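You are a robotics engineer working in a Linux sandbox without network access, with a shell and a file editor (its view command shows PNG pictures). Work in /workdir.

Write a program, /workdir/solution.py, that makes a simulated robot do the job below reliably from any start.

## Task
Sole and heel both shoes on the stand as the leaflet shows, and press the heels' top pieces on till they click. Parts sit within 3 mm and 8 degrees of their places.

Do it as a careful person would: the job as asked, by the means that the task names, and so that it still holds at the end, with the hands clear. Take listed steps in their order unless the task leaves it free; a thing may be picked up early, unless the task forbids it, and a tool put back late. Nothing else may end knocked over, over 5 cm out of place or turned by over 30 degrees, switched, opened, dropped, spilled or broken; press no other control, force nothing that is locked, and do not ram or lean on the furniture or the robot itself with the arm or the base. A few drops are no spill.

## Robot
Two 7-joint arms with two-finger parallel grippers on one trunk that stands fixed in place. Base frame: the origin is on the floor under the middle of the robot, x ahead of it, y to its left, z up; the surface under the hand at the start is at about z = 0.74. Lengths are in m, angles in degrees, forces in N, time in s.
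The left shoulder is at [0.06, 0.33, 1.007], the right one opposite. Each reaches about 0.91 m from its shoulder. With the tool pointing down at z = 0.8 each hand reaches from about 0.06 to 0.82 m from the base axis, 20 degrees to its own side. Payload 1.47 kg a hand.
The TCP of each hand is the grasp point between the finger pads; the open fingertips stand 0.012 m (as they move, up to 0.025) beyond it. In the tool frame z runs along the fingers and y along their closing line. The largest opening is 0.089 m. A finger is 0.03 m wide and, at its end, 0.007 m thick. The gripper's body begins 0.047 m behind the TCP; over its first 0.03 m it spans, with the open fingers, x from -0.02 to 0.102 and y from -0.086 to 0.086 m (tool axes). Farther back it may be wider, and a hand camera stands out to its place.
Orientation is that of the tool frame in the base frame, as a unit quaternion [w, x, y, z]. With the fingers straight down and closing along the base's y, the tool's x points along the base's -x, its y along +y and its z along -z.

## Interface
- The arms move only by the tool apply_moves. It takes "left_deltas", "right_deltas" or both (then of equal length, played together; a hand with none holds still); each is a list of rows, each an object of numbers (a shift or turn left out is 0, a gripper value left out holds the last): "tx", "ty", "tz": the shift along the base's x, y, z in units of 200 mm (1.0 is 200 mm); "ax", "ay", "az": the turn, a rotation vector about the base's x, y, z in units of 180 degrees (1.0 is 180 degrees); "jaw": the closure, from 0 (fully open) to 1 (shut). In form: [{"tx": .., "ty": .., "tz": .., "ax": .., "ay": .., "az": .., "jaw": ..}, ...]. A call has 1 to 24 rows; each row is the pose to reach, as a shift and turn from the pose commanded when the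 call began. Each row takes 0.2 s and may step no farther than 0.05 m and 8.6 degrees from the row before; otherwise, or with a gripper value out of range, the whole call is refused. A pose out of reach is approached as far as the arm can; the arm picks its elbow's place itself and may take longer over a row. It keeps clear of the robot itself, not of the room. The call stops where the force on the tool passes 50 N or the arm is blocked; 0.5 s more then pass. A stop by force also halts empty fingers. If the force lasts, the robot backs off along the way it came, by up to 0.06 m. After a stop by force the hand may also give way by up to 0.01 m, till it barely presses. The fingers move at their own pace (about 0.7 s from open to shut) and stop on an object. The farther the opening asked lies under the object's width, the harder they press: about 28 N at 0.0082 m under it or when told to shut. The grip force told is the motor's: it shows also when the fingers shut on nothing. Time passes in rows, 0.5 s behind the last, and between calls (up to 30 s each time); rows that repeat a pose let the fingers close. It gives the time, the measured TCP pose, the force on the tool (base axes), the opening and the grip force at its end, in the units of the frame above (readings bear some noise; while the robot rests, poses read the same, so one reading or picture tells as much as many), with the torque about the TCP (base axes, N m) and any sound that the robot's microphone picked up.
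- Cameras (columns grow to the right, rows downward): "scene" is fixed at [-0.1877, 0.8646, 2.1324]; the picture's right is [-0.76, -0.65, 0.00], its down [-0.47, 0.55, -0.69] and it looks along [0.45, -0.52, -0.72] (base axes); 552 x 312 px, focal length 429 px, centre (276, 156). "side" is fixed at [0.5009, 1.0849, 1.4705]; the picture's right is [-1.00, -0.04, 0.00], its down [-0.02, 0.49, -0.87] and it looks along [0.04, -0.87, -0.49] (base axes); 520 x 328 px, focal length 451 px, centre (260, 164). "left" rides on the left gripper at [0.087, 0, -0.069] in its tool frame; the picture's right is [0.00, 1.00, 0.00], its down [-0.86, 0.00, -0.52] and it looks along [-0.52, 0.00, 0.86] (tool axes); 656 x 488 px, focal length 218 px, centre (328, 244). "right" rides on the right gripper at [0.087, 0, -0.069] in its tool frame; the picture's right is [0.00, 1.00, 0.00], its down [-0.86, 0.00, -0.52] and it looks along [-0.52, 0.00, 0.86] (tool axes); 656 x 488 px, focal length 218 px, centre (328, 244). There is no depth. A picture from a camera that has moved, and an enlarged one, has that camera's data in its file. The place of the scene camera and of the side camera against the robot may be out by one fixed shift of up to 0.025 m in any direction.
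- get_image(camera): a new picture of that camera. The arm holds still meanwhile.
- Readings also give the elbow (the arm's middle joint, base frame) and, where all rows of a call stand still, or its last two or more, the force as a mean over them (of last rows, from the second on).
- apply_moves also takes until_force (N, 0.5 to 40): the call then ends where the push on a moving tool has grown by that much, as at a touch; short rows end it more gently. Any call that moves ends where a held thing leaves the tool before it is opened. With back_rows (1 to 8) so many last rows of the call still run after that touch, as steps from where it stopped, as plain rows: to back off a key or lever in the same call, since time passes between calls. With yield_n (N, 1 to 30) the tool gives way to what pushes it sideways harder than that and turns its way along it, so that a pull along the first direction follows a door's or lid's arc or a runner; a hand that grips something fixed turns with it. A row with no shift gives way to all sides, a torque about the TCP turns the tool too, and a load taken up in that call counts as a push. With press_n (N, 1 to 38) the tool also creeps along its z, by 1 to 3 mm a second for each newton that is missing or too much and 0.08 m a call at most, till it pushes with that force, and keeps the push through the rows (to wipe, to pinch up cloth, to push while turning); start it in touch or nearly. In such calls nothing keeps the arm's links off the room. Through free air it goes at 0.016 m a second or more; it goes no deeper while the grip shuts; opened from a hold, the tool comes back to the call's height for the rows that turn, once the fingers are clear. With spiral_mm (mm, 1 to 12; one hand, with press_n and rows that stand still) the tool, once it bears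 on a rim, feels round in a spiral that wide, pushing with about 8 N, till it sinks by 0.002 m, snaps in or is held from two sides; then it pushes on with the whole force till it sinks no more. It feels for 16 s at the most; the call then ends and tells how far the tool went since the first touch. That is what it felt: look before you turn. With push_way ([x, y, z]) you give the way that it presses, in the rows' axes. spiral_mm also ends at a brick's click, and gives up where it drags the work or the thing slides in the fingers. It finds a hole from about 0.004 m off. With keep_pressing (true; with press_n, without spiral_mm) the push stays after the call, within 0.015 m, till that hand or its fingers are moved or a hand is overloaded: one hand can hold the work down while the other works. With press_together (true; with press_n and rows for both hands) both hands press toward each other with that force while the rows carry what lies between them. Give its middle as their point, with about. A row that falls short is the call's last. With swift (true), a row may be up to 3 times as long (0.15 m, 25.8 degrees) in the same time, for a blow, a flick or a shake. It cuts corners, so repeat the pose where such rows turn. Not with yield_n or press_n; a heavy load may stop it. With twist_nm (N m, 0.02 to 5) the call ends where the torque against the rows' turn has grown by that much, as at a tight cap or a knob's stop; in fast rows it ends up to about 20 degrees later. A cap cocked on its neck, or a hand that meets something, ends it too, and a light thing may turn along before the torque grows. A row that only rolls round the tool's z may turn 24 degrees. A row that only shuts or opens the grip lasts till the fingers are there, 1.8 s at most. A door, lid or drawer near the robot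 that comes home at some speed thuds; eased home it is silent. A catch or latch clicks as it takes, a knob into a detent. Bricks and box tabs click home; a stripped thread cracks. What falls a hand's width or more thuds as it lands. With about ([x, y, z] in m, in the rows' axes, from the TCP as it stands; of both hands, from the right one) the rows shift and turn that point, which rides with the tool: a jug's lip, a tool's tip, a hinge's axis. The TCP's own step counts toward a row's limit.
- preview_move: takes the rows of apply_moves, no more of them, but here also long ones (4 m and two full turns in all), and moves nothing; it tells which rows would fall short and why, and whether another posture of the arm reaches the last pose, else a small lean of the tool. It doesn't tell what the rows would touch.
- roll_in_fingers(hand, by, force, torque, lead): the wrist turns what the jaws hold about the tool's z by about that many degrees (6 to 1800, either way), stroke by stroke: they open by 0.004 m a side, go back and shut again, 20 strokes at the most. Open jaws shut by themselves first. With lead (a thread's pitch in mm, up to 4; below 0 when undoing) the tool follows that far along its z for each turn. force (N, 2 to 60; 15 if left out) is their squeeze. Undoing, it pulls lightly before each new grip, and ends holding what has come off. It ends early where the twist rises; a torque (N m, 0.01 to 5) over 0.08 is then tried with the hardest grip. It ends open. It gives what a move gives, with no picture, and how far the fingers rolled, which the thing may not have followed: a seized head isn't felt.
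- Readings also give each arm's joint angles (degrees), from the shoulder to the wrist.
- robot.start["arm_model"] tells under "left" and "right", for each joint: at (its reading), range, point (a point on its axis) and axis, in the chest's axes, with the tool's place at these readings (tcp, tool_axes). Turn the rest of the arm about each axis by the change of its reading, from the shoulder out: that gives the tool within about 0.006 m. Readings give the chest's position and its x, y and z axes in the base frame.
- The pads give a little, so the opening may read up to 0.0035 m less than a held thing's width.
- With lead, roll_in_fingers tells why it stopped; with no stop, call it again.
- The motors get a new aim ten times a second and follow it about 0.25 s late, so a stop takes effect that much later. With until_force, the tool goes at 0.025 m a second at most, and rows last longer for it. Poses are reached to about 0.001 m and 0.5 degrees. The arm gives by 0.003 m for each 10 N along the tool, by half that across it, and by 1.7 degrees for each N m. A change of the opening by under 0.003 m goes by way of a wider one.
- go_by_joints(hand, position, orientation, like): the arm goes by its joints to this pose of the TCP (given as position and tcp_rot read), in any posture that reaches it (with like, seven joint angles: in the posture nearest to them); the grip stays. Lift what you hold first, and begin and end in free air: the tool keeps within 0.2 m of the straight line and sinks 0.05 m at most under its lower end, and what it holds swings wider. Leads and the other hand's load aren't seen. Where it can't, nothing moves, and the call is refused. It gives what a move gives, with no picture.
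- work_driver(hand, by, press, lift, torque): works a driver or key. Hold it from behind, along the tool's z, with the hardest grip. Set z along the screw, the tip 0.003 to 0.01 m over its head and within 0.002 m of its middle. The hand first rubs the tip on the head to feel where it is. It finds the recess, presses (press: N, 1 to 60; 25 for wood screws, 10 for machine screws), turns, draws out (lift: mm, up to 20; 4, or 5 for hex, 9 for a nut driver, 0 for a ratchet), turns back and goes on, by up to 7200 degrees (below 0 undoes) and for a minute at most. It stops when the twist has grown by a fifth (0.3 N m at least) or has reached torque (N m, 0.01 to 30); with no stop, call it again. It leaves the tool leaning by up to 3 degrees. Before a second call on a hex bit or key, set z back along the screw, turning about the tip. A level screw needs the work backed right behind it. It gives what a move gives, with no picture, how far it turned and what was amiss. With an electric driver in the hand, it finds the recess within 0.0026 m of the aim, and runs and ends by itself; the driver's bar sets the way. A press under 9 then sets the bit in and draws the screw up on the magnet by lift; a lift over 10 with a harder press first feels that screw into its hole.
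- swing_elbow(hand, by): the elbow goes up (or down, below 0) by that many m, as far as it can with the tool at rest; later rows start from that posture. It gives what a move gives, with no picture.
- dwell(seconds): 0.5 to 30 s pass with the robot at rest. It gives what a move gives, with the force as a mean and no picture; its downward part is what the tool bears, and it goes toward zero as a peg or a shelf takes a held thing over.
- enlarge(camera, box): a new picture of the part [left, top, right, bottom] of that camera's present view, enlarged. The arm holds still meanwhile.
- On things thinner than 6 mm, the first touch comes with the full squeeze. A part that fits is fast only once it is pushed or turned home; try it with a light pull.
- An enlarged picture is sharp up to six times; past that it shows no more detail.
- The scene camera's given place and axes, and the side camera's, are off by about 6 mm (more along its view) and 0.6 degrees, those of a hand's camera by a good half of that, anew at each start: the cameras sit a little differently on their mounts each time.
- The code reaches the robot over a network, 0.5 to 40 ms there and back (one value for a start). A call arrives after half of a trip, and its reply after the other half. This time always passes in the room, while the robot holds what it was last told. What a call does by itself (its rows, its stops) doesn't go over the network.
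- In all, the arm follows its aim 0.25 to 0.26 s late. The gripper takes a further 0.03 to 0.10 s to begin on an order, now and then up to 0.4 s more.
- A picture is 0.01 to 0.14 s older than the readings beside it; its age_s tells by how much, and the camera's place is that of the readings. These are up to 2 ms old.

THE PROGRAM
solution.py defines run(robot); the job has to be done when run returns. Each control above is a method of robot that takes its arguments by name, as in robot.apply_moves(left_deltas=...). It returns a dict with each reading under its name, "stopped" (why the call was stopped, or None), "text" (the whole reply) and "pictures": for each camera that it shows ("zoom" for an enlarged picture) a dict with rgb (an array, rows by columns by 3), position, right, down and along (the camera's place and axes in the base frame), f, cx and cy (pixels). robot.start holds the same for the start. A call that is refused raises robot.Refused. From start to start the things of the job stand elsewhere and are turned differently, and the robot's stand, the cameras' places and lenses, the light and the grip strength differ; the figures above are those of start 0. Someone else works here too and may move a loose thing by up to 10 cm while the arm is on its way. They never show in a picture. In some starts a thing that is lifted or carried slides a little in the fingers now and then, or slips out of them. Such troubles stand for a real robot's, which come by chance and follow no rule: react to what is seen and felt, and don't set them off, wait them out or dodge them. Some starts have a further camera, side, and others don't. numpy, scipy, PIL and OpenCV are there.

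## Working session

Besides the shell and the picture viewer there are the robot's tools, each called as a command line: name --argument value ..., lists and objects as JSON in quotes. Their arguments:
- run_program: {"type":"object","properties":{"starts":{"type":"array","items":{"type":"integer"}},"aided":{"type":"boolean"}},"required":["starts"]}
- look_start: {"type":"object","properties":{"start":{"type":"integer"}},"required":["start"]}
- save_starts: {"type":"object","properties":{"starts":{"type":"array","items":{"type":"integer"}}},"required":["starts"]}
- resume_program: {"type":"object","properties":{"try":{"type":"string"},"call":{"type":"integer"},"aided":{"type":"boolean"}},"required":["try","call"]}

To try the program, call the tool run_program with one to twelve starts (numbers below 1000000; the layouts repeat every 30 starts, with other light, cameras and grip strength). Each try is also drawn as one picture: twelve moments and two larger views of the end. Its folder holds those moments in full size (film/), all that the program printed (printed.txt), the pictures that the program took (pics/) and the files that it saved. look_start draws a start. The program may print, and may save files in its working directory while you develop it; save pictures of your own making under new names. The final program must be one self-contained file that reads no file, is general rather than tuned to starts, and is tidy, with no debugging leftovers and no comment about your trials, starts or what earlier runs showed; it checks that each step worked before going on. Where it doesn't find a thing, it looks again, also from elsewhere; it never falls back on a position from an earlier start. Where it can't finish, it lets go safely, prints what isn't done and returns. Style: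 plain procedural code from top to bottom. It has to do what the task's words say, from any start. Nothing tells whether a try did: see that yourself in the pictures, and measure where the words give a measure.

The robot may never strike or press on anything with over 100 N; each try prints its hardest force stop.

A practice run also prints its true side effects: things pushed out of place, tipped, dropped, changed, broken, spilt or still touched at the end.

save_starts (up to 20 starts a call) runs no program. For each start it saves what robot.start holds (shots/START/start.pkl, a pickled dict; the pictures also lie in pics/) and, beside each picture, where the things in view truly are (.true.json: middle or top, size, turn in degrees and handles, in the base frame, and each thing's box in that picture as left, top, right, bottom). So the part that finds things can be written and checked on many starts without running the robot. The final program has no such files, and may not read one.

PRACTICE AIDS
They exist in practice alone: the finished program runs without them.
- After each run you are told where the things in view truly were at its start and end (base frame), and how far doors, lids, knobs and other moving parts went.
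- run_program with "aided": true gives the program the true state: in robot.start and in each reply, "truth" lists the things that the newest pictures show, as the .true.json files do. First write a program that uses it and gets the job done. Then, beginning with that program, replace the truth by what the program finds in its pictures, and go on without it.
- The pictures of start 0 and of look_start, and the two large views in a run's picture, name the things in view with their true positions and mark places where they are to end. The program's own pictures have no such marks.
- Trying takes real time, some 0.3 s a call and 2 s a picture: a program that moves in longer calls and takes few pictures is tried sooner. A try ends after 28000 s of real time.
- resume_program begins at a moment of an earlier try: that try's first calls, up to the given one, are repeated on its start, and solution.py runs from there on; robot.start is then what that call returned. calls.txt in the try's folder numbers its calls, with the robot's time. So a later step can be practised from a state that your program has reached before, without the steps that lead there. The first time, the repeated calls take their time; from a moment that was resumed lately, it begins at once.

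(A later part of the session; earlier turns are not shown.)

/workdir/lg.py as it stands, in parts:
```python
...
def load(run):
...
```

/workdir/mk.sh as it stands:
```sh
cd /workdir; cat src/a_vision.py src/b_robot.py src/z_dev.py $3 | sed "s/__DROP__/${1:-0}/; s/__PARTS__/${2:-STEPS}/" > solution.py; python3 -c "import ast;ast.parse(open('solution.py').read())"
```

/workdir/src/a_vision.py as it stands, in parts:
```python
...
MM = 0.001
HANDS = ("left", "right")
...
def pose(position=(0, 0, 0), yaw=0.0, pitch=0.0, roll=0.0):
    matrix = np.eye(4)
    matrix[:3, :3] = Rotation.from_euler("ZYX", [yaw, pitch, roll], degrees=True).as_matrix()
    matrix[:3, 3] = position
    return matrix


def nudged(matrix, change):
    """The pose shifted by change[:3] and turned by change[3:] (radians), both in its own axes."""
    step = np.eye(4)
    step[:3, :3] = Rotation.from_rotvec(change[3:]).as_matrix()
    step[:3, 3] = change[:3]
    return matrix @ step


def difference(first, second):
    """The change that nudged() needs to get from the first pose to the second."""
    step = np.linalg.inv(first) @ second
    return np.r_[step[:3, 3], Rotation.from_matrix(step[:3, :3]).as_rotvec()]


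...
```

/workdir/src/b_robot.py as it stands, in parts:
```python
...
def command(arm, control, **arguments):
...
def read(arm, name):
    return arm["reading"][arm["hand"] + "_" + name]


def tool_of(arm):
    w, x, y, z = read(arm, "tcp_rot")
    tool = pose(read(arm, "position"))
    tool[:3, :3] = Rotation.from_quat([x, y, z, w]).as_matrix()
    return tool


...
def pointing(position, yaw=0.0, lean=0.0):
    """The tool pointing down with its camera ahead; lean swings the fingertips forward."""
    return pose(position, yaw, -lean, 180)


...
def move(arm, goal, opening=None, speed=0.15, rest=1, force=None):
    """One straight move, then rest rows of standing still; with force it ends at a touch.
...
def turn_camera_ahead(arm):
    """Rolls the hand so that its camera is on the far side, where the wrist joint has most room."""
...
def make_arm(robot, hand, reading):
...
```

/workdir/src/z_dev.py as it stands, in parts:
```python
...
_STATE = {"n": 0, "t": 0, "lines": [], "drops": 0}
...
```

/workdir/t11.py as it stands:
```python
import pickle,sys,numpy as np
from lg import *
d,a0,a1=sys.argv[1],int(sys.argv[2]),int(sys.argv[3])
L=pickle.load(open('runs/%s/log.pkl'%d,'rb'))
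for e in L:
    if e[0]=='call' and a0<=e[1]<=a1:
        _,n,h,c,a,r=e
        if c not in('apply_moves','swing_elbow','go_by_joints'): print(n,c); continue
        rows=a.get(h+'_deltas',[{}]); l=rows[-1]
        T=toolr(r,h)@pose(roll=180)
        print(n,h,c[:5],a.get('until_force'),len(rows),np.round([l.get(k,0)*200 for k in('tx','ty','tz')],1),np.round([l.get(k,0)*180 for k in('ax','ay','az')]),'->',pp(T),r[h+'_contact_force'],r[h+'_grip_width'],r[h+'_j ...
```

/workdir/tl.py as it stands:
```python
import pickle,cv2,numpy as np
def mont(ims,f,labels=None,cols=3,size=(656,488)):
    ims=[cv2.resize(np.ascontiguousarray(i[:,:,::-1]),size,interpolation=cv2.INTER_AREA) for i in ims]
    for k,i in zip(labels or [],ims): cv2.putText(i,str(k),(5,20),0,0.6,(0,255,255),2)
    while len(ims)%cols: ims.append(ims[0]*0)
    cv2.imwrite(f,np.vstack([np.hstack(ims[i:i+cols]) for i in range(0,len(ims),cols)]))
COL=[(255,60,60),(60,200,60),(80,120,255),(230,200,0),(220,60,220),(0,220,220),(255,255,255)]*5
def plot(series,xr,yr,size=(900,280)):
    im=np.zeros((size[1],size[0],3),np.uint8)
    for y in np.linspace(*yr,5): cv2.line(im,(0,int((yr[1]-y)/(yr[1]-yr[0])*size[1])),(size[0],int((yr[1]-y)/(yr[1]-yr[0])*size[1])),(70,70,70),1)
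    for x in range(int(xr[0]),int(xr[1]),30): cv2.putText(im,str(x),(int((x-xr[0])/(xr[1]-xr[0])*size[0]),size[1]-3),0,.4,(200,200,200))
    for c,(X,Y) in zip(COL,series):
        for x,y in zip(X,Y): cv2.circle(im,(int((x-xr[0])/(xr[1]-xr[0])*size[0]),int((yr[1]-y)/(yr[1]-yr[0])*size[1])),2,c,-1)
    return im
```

run_program --starts '[0]'

```text
start 0: the program ran to its end; ended at 61 s after 43 calls; force stops 0; side effects: none; picture: runs/022_start0/film.png
truly, at the start (base frame, m): blue shank middle [0.71, -0.46, 0.757], turned 15.0 degrees; right-foot cork filler middle [0.602, -0.489, 0.757], turned 15.0 degrees; right-foot treaded outsole middle [0.561, -0.31, 0.758], turned 15.0 degrees; cream heel lift middle [0.631, -0.397, 0.758], turned 15.0 degrees; brown heel lift middle [0.473, -0.439, 0.758], turned 15.0 degrees; orange heel lift middle [0.712, -0.375, 0.758], turned 15.0 degrees; red heel lift middle [0.554, -0.417, 0.758], turned 15.0 degrees; blue shank middle [0.757, 0.328, 0.757], turned 3.0 degrees; left-foot cork filler middle [0.646, 0.323, 0.757], turned 3.0 degrees; left-foot treaded outsole middle [0.661, 0.14, 0.758], turned 3.0 degrees; cream heel lift middle [0.619, 0.24, 0.758], turned 3.0 degrees; brown heel lift middle [0.784, 0.248, 0.758], turned 3.0 degrees; orange heel lift middle [0.539, 0.236, 0.758], turned 3.0 degrees; red heel lift middle [0.704, 0.244, 0.758], turned 3.0 degrees; black heel top piece middle [0.5, -0.516, 0.759], turned 15.0 degrees; black heel top piece middle [0.54, 0.317, 0.759], turned 3.0 degrees
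truly, at the end (base frame, m): blue shank middle [0.71, -0.46, 0.757], turned 15.0 degrees; right-foot cork filler middle [0.602, -0.489, 0.757], turned 15.0 degrees; right-foot treaded outsole middle [0.561, -0.31, 0.758], turned 15.0 degrees; cream heel lift middle [0.631, -0.397, 0.758], turned 15.0 degrees; brown heel lift middle [0.473, -0.439, 0.758], turned 15.0 degrees; orange heel lift middle [0.712, -0.375, 0.758], turned 15.0 degrees; red heel lift middle [0.554, -0.417, 0.758], turned 15.0 degrees; blue shank middle [0.757, 0.328, 0.757], turned 3.0 degrees; left-foot cork filler middle [0.646, 0.323, 0.757], turned 3.0 degrees; left-foot treaded outsole middle [0.661, 0.14, 0.758], turned 3.0 degrees; cream heel lift middle [0.619, 0.24, 0.758], turned 3.0 degrees; brown heel lift middle [0.784, 0.248, 0.758], turned 3.0 degrees; orange heel lift middle [0.539, 0.236, 0.758], turned 3.0 degrees; red heel lift middle [0.704, 0.244, 0.758], turned 3.0 degrees; black heel top piece middle [0.5, -0.516, 0.759], turned 15.0 degrees; black heel top piece middle [0.54, 0.317, 0.759], turned 3.0 degrees
, 50, 1] [ 0.097 -0.321  1.301] 19.5 [-0.  -0.3 -0.1]
(0.6, -0.315, 1.05) [-24, -4, 25, 114, 1, 50, 1] [ 0.096 -0.32   1.303] 20.6 [-0.2 -0.2 -0.1]
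  swing 0.05 [] [-24, -4, 25, 114, 1, 50, 1] [ 0.096 -0.32   1.303] 21.4 [-0.2 -0.2 -0. ]
  swing 0.05 [] [-24, -4, 25, 114, 1, 50, 1] [ 0.096 -0.32   1.303] 22.3 [-0.2 -0.2 -0. ]
  twist -30 [30, -4, -27, 113, -4, 50, 5] [ 0.097 -0.338  1.298] 25.2 [ 0.2 -0.1 -0.2]
(0.66, -0.315, 1.05) [27, 9, -28, 100, 5, 52, -1] [ 0.153 -0.308  1.287] 26.7 [-0.4 -0.1  0.8]
  swing 0.05 [] [27, 9, -28, 100, 5, 52, -1] [ 0.153 -0.308  1.287] 27.5 [-0.5 -0.1  0.5]
  swing 0.05 [] [27, 9, -28, 100, 5, 52, -1] [ 0.153 -0.308  1.287] 28.3 [-0.5 -0.1  0.5]
  twist 30 [-25, -4, 26, 114, 1, 49, 1] [ 0.096 -0.32   1.304] 31.5 [-0.9 -0.3  0.4]
(0.66, -0.315, 1.05) [-23, 9, 26, 100, -7, 52, 6] [ 0.156 -0.346  1.289] 33.0 [-0.3 -0.6  0.3]
  swing 0.05 [] [-23, 9, 26, 100, -7, 52, 6] [ 0.155 -0.347  1.291] 33.8 [-0.3 -0.5  0.1]
  swing 0.05 [] [-23, 9, 26, 100, -7, 52, 6] [ 0.155 -0.347  1.291] 34.6 [-0.3 -0.5  0.1]
  twist -30 [19, -3, -17, 114, -2, 49, 4] [ 0.099 -0.335  1.302] 37.7 [0.3 0.  1.4]
(0.7, -0.315, 1.0) [16, 19, -17, 96, 6, 46, -2] [ 0.2   -0.306  1.271] 39.5 [0.8 0.7 1. ]
  swing 0.05 [] [16, 19, -17, 96, 6, 46, -2] [ 0.2   -0.306  1.271] 40.3 [0.7 0.8 1.2]
  swing 0.05 [] [16, 19, -17, 96, 6, 46, -2] [ 0.2   -0.306  1.271] 41.1 [0.7 0.8 1.2]
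  twist 30 [-15, -4, 16, 114, 0, 49, 1] [ 0.094 -0.323  1.302] 44.4 [-0.5  1.4  0.3]
(0.7, -0.315, 1.0) [-12, 18, 16, 96, -8, 47, 6] [ 0.2   -0.345  1.267] 46.1 [0.5 0.9 1.4]
  swing 0.05 [] [-12, 18, 16, 96, -8, 47, 6] [ 0.201 -0.344  1.271] 46.9 [0.4 1.  1.1]
  swing 0.05 [] [-12, 18, 16, 96, -8, 47, 6] [ 0.202 -0.347  1.27 ] 47.7 [0.4 1.  1.1]
  twist -30 [28, -4, -26, 114, -3, 49, 4] [ 0.096 -0.334  1.303] 51.1 [-0.4  1.   0.5]
(0.5, -0.315, 1.0) [27, -22, -23, 139, -15, 43, 13] [ 0.01  -0.381  1.296] 52.8 [ 0.3  1.  -0. ]
  swing 0.05 [] [27, -22, -23, 138, -15, 43, 13] [ 0.011 -0.378  1.294] 53.6 [0.5 1.1 0. ]
  swing 0.05 [] [27, -22, -23, 138, -15, 43, 13] [ 0.011 -0.378  1.294] 54.4 [0.5 1.1 0. ]
  twist 30 [-24, -4, 25, 114, 1, 49, 1] [ 0.092 -0.322  1.3  ] 57.9 [-0.6 -0.2 -1.1]
(0.5, -0.315, 1.0) [-22, -23, 23, 139, 13, 42, -7] [ 0.003 -0.282  1.297] 59.7 [-1.  -0.1 -0.2]
  swing 0.05 [] [-22, -23, 23, 139, 13, 42, -7] [ 0.004 -0.284  1.296] 60.5 [-0.7  0.  -0.2]
  swing 0.05 [] [-22, -23, 23, 139, 13, 42, -7] [ 0.004 -0.284  1.296] 61.3 [-0.8  0.  -0.1]
cpu 3 elbow -0.3813
```

```bash
cd /workdir && cat > src/x_test.py <<'E'
from scipy.optimize import least_squares


def arm_motion(model, joints):
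    motion = np.eye(4)
    for point, axis, at, angle in zip(model["point"], model["axis"], model["at"], joints):
        turned = nudged(pose(point), np.r_[0, 0, 0, np.multiply(axis, np.radians(angle - at))])
        motion = motion @ turned @ pose(np.negative(point))
    return motion


def _run(robot):
    reading = dict(robot.start)
    arms = [make_arm(robot, hand, reading) for hand in HANDS]
    for arm in arms:
        turn_camera_ahead(arm)
    move(arms[0], pointing((0.6, 0.35, 1.05), 0, 20))
    arm = arms[1]
    def show(label):
        print(label, np.round(read(arm, "joint angles")).astype(int).tolist(), _STATE["t"], np.round(difference(arm["aim"], tool_of(arm))[:3] / MM, 1))
    def twist(t):
        model, joints = robot.start["arm_model"]["right"], np.array(read(arm, "joint angles"))
        here = arm_motion(model, joints)
        like = least_squares(lambda q: np.r_[difference(here, arm_motion(model, q)), 0.01 * (q[2] - t)], joints).x
        r = command(arm, "go_by_joints", hand="right", position=read(arm, "position"), orientation=read(arm, "tcp_rot"), like=like.tolist())
        show("  %g %s" % (t, np.round(like).astype(int).tolist()))
    for p in ((0.60, -0.315, 1.05), (0.70, -0.315, 1.0), (0.50, -0.25, 0.976)):
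        move(arm, pointing(p, 0, 20))
        for t in (20, 10, 5, 0, -10, 0):
            twist(t)
E
sh mk.sh 0 STEPS src/x_test.py
```

```text
(no output)
```

run_program --starts '[0]'

```text
start 0: the program ran to its end; ended at 35 s after 24 calls; force stops 0; side effects: none; picture: runs/023_start0/film.png
truly, at the start (base frame, m): blue shank middle [0.71, -0.46, 0.757], turned 15.0 degrees; right-foot cork filler middle [0.602, -0.489, 0.757], turned 15.0 degrees; right-foot treaded outsole middle [0.561, -0.31, 0.758], turned 15.0 degrees; cream heel lift middle [0.631, -0.397, 0.758], turned 15.0 degrees; brown heel lift middle [0.473, -0.439, 0.758], turned 15.0 degrees; orange heel lift middle [0.712, -0.375, 0.758], turned 15.0 degrees; red heel lift middle [0.554, -0.417, 0.758], turned 15.0 degrees; blue shank middle [0.757, 0.328, 0.757], turned 3.0 degrees; left-foot cork filler middle [0.646, 0.323, 0.757], turned 3.0 degrees; left-foot treaded outsole middle [0.661, 0.14, 0.758], turned 3.0 degrees; cream heel lift middle [0.619, 0.24, 0.758], turned 3.0 degrees; brown heel lift middle [0.784, 0.248, 0.758], turned 3.0 degrees; orange heel lift middle [0.539, 0.236, 0.758], turned 3.0 degrees; red heel lift middle [0.704, 0.244, 0.758], turned 3.0 degrees; black heel top piece middle [0.5, -0.516, 0.759], turned 15.0 degrees; black heel top piece middle [0.54, 0.317, 0.759], turned 3.0 degrees
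truly, at the end (base frame, m): blue shank middle [0.71, -0.46, 0.757], turned 15.0 degrees; right-foot cork filler middle [0.602, -0.489, 0.757], turned 15.0 degrees; right-foot treaded outsole middle [0.561, -0.31, 0.758], turned 15.0 degrees; cream heel lift middle [0.631, -0.397, 0.758], turned 15.0 degrees; brown heel lift middle [0.473, -0.439, 0.758], turned 15.0 degrees; orange heel lift middle [0.712, -0.375, 0.758], turned 15.0 degrees; red heel lift middle [0.554, -0.417, 0.758], turned 15.0 degrees; blue shank middle [0.757, 0.328, 0.757], turned 3.0 degrees; left-foot cork filler middle [0.646, 0.323, 0.757], turned 3.0 degrees; left-foot treaded outsole middle [0.661, 0.14, 0.758], turned 3.0 degrees; cream heel lift middle [0.619, 0.24, 0.758], turned 3.0 degrees; brown heel lift middle [0.784, 0.248, 0.758], turned 3.0 degrees; orange heel lift middle [0.539, 0.236, 0.758], turned 3.0 degrees; red heel lift middle [0.704, 0.244, 0.758], turned 3.0 degrees; black heel top piece middle [0.5, -0.516, 0.759], turned 15.0 degrees; black heel top piece middle [0.54, 0.317, 0.759], turned 3.0 degrees
  20 [-19, -3, 20, 114, 1, 50, 1] [-9, -3, 10, 114, 0, 50, 1] 14.5 [0.3 0.4 0.8]
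  10 [-9, -3, 10, 113, 0, 50, 1] [-9, -3, 10, 114, 0, 50, 1] 15.3 [0.3 0.3 0.8]
  5 [-3, -3, 5, 113, 0, 50, 1] [-9, -3, 10, 114, 0, 50, 1] 16.1 [0.3 0.3 0.8]
  0 [2, -3, 0, 113, 0, 50, 2] [-9, -3, 10, 114, 0, 50, 1] 17.0 [0.4 0.3 0.7]
  -10 [12, -3, -10, 113, -1, 50, 2] [11, -3, -9, 113, -1, 50, 2] 18.1 [0.3 0.1 0.8]
  0 [2, -3, 0, 113, -1, 50, 2] [11, -3, -9, 114, -1, 50, 2] 19.1 [0.4 0.4 0.7]
  20 [-16, 19, 20, 95, -9, 47, 7] [-15, 19, 19, 95, -9, 48, 7] 22.2 [-0.1 -1.   1.1]
  10 [-7, 18, 10, 95, -5, 47, 4] [-6, 18, 9, 95, -4, 47, 4] 23.1 [-0.3 -1.1  1.3]
  5 [-3, 18, 5, 95, -2, 47, 3] [-4, 18, 6, 95, -3, 47, 3] 24.0 [-0.3 -0.9  1.4]
  0 [1, 18, 0, 95, 0, 47, 2] [0, 18, 1, 95, -1, 47, 2] 24.9 [-0.2 -0.9  1.4]
  -10 [10, 18, -10, 95, 4, 47, -1] [7, 18, -6, 95, 3, 47, 0] 25.8 [-0.3 -1.   1.4]
  0 [1, 18, 0, 95, 0, 47, 2] [3, 18, -2, 95, 1, 47, 1] 26.8 [-0.3 -1.3  1.4]
  20 [-9, -18, 20, 140, 4, 38, 8] [-8, -18, 19, 140, 4, 38, 8] 30.4 [-0.7 -0.6  1.2]
  10 [1, -17, 10, 140, -1, 38, 12] [0, -17, 11, 140, 0, 38, 11] 31.4 [-0.6 -0.5  1. ]
  5 [6, -17, 5, 140, -3, 38, 14] [7, -17, 5, 140, -3, 38, 14] 32.2 [-0.7 -0.1  1.3]
  0 [12, -17, 0, 140, -6, 38, 16] [10, -17, 1, 140, -5, 38, 15] 33.1 [-0.8 -0.4  1.3]
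  -10 [22, -17, -10, 140, -11, 38, 19] [19, -17, -8, 140, -9, 38, 18] 34.1 [-0.6 -0.1  1.2]
  0 [12, -17, 0, 140, -6, 38, 15] [12, -17, -1, 140, -6, 38, 16] 35.1 [-0.8 -0.3  1.4]
cpu 4 elbow -0.3505
```

```bash
cd /workdir && cat > nv.sh <<'E'
# nv.sh RUN from to
awk -v a=$2 -v b=$3 '{n=substr($1,2)+0} n>=a && n<=b' runs/$1/notes.txt | awk '/   truth/{k=$0; sub(/^[^ ]+ [^ ]+/,"",k); if(k==last) next; last=k} {print}' | grep -v " tuck \| settle " | sed 's/; the commanded pose.*\(got\|one\)//; s/ heel / /; s/-0\.0\b/0/g; s/\.0\b//g' | cut -c1-${4:-150}
E
sh nv.sh 021_start14 308 394
```

```text
#308 579s ===== left outsole
#309 579s    truth left-foot treaded outsole [0.732, 0.167, 0.758] 5 0 [0.754, 0.762]
#310 579s identify [699.2 160.2 761.6 | 0.8 0 0] 0.6368 
#311 579s identify [699.2 160.2 761.6 | 0.8 0 0] 0.63 
#312 579s identify [699.2 160.2 761.5 | 0.8 0 0] 0.6368 
#315 594s identify [698.8 160.4 761 | 0.8 -0.1 -1.6] 0.9017 
#315 594s plan (0, 0, 0) [0.304, 0.014, 0.587] 99
#318 601s measure [699.1 160.1 761.5 | 0.9 0 0] 0.9242 
#320 603s measure [699 160.2 761.3 | 0.9 0 0] 0.9602 
#323 608s grip 0.05933 0.0597 27.1 [-0.1, 0, 0.3] [-0.27, 0.13, 0.1] [13.7, 50.4, 1.6, 74.4, -1.4, 55.2, 16.7]
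#328 616s TEXT ['heard: thud']
#328 616s TEST DROP
#333 621s    truth left-foot treaded outsole [0.709, 0.125, 0.753] 1 11 [0.739, 0.767]
#333 621s measure [591.9 21.9 879.1 | -3.9 0 0] 0 
#336 624s measure [591.9 21.9 879.1 | -3.9 0 0] 0 
#336 624s NOT PLACED False
#339 629s identify [676.7 119.8 755.7 | -2.7 1.4 11.7] 0.8761 
#339 629s MISLED None
#341 629s identify [676.7 119.8 755.7 | -2.7 1.4 11.7] 0.8974 
#341 629s MISLED None
#343 629s identify [676.7 119.7 755.6 | -2.7 1.4 11.7] 0.8974 
#346 644s identify [676.7 120.1 755.7 | -2.6 1.3 11.9] 0.7479 
#347 644s identify [676.9 120.2 755.9 | -2.7 1.5 11.9] 0.765 
#348 644s identify [676.8 120.1 755.8 | -2.7 1.4 11.9] 0.7692 
#351 655s identify [676.3 120.8 755.4 | -2.7 1.2 8.2] 0.8376 
#352 655s identify [676.3 120.7 755.6 | -2.7 1.1 8.7] 0.8632 
#355 664s identify [676.8 120.4 758.4 | -2.9 2.5 11.7] 0.765 
#356 664s identify [676.7 120.5 758.2 | -2.9 2.4 11.4] 0.7607 
#359 674s identify [676.6 121.4 754.4 | -3.1 0.6 10.2] 0.8077 
#360 674s identify [676.7 121.5 754 | -3.1 0.6 10.8] 0.8261 
#366 691s MISLED None
#369 696s identify [676.9 119.7 755.8 | -2.8 1.6 11.9] 0.8889 
#372 705s identify [676.7 120 755.7 | -2.7 1.4 11.9] 0.735 
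#373 705s identify [676.6 120.1 755.7 | -2.7 1.4 12] 0.7821 
#374 705s identify [676.7 120.1 755.7 | -2.7 1.3 11.8] 0.7692 
#377 717s identify [676.1 120.7 755.9 | -2.7 0.7 10] 0.8077 
#378 717s identify [676.1 120.7 755.8 | -2.7 0.8 10.2] 0.8205 
#379 717s identify [676.1 120.6 755.8 | -2.7 0.7 10.2] 0.8632 
#382 730s identify [676.8 120.4 755.6 | -2.7 1.4 9.7] 0.7137 
#383 730s identify [676.5 121.2 753.9 | -2.4 0 0] 0.6026 
#386 744s identify [676.6 121.2 754.1 | -3.1 0.6 10.4] 0.8077 
#387 744s identify [676.7 121.2 753.9 | -3.1 0.6 10.9] 0.8182 
#394 768s FAILED left outsole
#394 768s ===== right outsole
```

```bash
cd /workdir && grep -h "50 N\|passed\|force stop\|backed off" runs/021_start1[236]/notes.txt | cut -c1-260; sh nv.sh 021_start12 262 335
```

```text
#317 513s TEXT ['stopped in row 2 (left hand): the force on the tool passed its limit at 50 N (the readings are from after the stop); the commanded pose is now the measured one']
#466 794s TEXT ['stopped in row 3 (right hand): the force on the tool passed its limit at 50 N (the readings are from after the stop); the commanded pose is now the measured one']
#781 1256s TEXT ['stopped in row 2 (left hand): the force on the tool passed its limit at 50 N (the readings are from after the stop); the commanded pose is now the measured one']
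#262 424s grip 0.06 0.06 26.9 [-0.3, 0.2, 0.4] [0.41, 0.11, 0.65] [-10.4, 14.3, 12.7, 135.6, -6.2, 30.7, 5.5]
#267 432s TEXT ['heard: thud']
#267 432s TEST DROP
#272 437s    truth cream lift [0.509, 0.246, 0.756] 25 7 [0.746, 0.765]
#272 437s measure [542.3 74.7 888.2 | 0 0 0] 0 
#275 441s measure [542.3 74.7 888.2 | 0 0 0] 0 
#275 441s NOT PLACED False
#279 447s identify [514.6 248.9 759.9 | 25.2 2.3 -6.6] 1 
#279 447s plan (2, 0, 0) [10.261, 0.046, 0.384] 186
#282 455s measure [515 248.5 759.6 | 25.1 3.1 -6.4] 1 
#284 457s measure [515.2 248.4 759.8 | 25.1 3.2 -6.3] 1 
#287 463s grip 0.07314 0.0493 25.9 [-3.8, -5.7, 19.5] [4.91, -4.07, 15.74] [4.8, 16.9, 5.7, 130.7, -5.6, 31.5, -8.9]
#290 468s NOT PICKED
#293 472s    truth cream lift [0.536, 0.261, 0.75] 1 0 [0.746, 0.755]
#294 472s identify [541.6 260.5 753.8 | 0.5 0 0] 1 
#294 472s plan (0, 0, 0) [0.006, 0.047, 0.503] 190
#297 480s measure [542.4 260.9 755 | 0.6 0 0] 1 
#299 482s measure [542.2 260.8 755.3 | 0.6 0 0] 1 
#302 488s grip 0.06 0 22.1 [0, -1.7, 11.1] [2.56, -1.45, 11.93] [3.5, 21, 4.9, 124.1, -3.4, 34.8, 11.4]
#305 492s NOT PICKED
#308 496s    truth cream lift [0.537, 0.254, 0.75] 1 0 [0.746, 0.755]
#309 496s identify [543.1 252.7 753.5 | 0.4 0 0] 1 
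#309 496s plan (3, 0, 0) [10.548, 0.044, 0.413] 185
#312 505s measure [544.5 253.2 755 | 0.6 0 0] 1 
#314 507s measure [544.4 253.6 755.3 | 0.7 0 0] 1 
#317 513s TEXT ['stopped in row 2 (left hand): the force on the tool passed its limit at 50 N (the readings are from after the stop)']
#317 513s grip 0.07314 0 21.6 [-0.6, -0.2, 0] [5.41, 1.07, 15.28] [4, 21.6, 5.2, 123.1, -3.3, 35.4, 61.2]
#320 517s NOT PICKED
#323 522s    truth cream lift [0.548, 0.258, 0.75] 9 0 [0.746, 0.755]
#324 522s identify [553.8 258.1 753.9 | 8.4 0 0] 0.994 
#324 522s plan (1, 0, 0) [10.906, 0.027, 0.419] 183
#327 532s measure [554.2 258.4 755.1 | 8.5 0 0] 1 
#329 534s measure [554.2 258.4 755.2 | 8.5 0 0] 1 
#332 539s grip 0.06239 0.062 26.3 [-1.5, 1, 1.5] [-0.04, -0.46, 0.32] [4.7, 23.2, 3.7, 123.2, -2.7, 33.7, -71.2]
```

```bash
cd /workdir && python3 t11.py 021_start12 299 303 | cut -c1-150;python3 t11.py 021_start12 314 318 | cut -c1-150; python3 - <<'E'
from lg import *
views,notes,calls=load('021_start12')
ns=[279,284,293,299,314,329]
mont([views[n]['rgb'] for n in ns],'v/a.png',ns,3,(600,446))
E
```

```text
299 enlarge
300 left apply 4 6 [ -0.1  -0.2 -19.9] [0. 0. 0.] -> 541.8 261.4 779.3 | 0.46 0.00 -0.00 [-0.3, -0.2, -2.0] 0.0714 [3.0, 20.6, 5.1, 124.8, -3.0, 34.8,
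301 left apply 4 8 [  0.1  -0.2 -12. ] [-0. -0.  0.] -> 543.1 260.8 772.1 | 0.46 0.00 -0.11 [0.0, 0.0, 0.2] 0.0714 [3.1, 21.7, 5.0, 124.5, -3.2, 33.9,
302 left apply None 3 [0 0 0] [0 0 0] -> 544.8 259.3 779.1 | 0.57 -0.34 0.23 [0.0, -1.7, 11.1] 0.0 [3.5, 21.0, 4.9, 124.1, -3.4, 34.8, 11.4] elb [0.21
303 left apply None 2 [0 0 0] [0 0 0] -> 544.6 259.2 778.7 | 0.57 -0.12 0.23 [-0.5, 0.6, 0.0] 0.072 [3.5, 21.0, 4.9, 124.1, -3.4, 34.9, 11.4] elb [0.2
314 enlarge
315 left apply 4 6 [  0.2   0.3 -19.7] [-0.  0.  0.] -> 543.0 250.4 776.4 | 49.80 -0.10 -0.05 [0.0, -0.4, 0.0] 0.0848 [4.1, 21.3, 5.3, 124.1, -3.5, 34
316 left apply 4 8 [ -0.1  -0.1 -12.1] [-0.  0. -0.] -> 543.4 248.7 767.4 | 49.70 -0.22 -0.61 [-0.6, 0.6, 0.6] 0.0848 [4.2, 22.5, 5.3, 124.5, -3.5, 32
317 left apply None 3 [0 0 0] [0 0 0] -> 548.0 251.0 779.2 | 49.54 0.00 -0.00 [-0.6, -0.2, 0.0] 0.0 [4.0, 21.6, 5.2, 123.1, -3.3, 35.4, 61.2] elb [0.2
318 left apply None 2 [0 0 0] [0 0 0] -> 547.8 251.2 779.8 | 49.54 0.00 -0.00 [-0.1, -0.1, -0.3] 0.0857 [4.0, 21.5, 5.2, 123.1, -3.3, 35.5, 61.2] elb 
```

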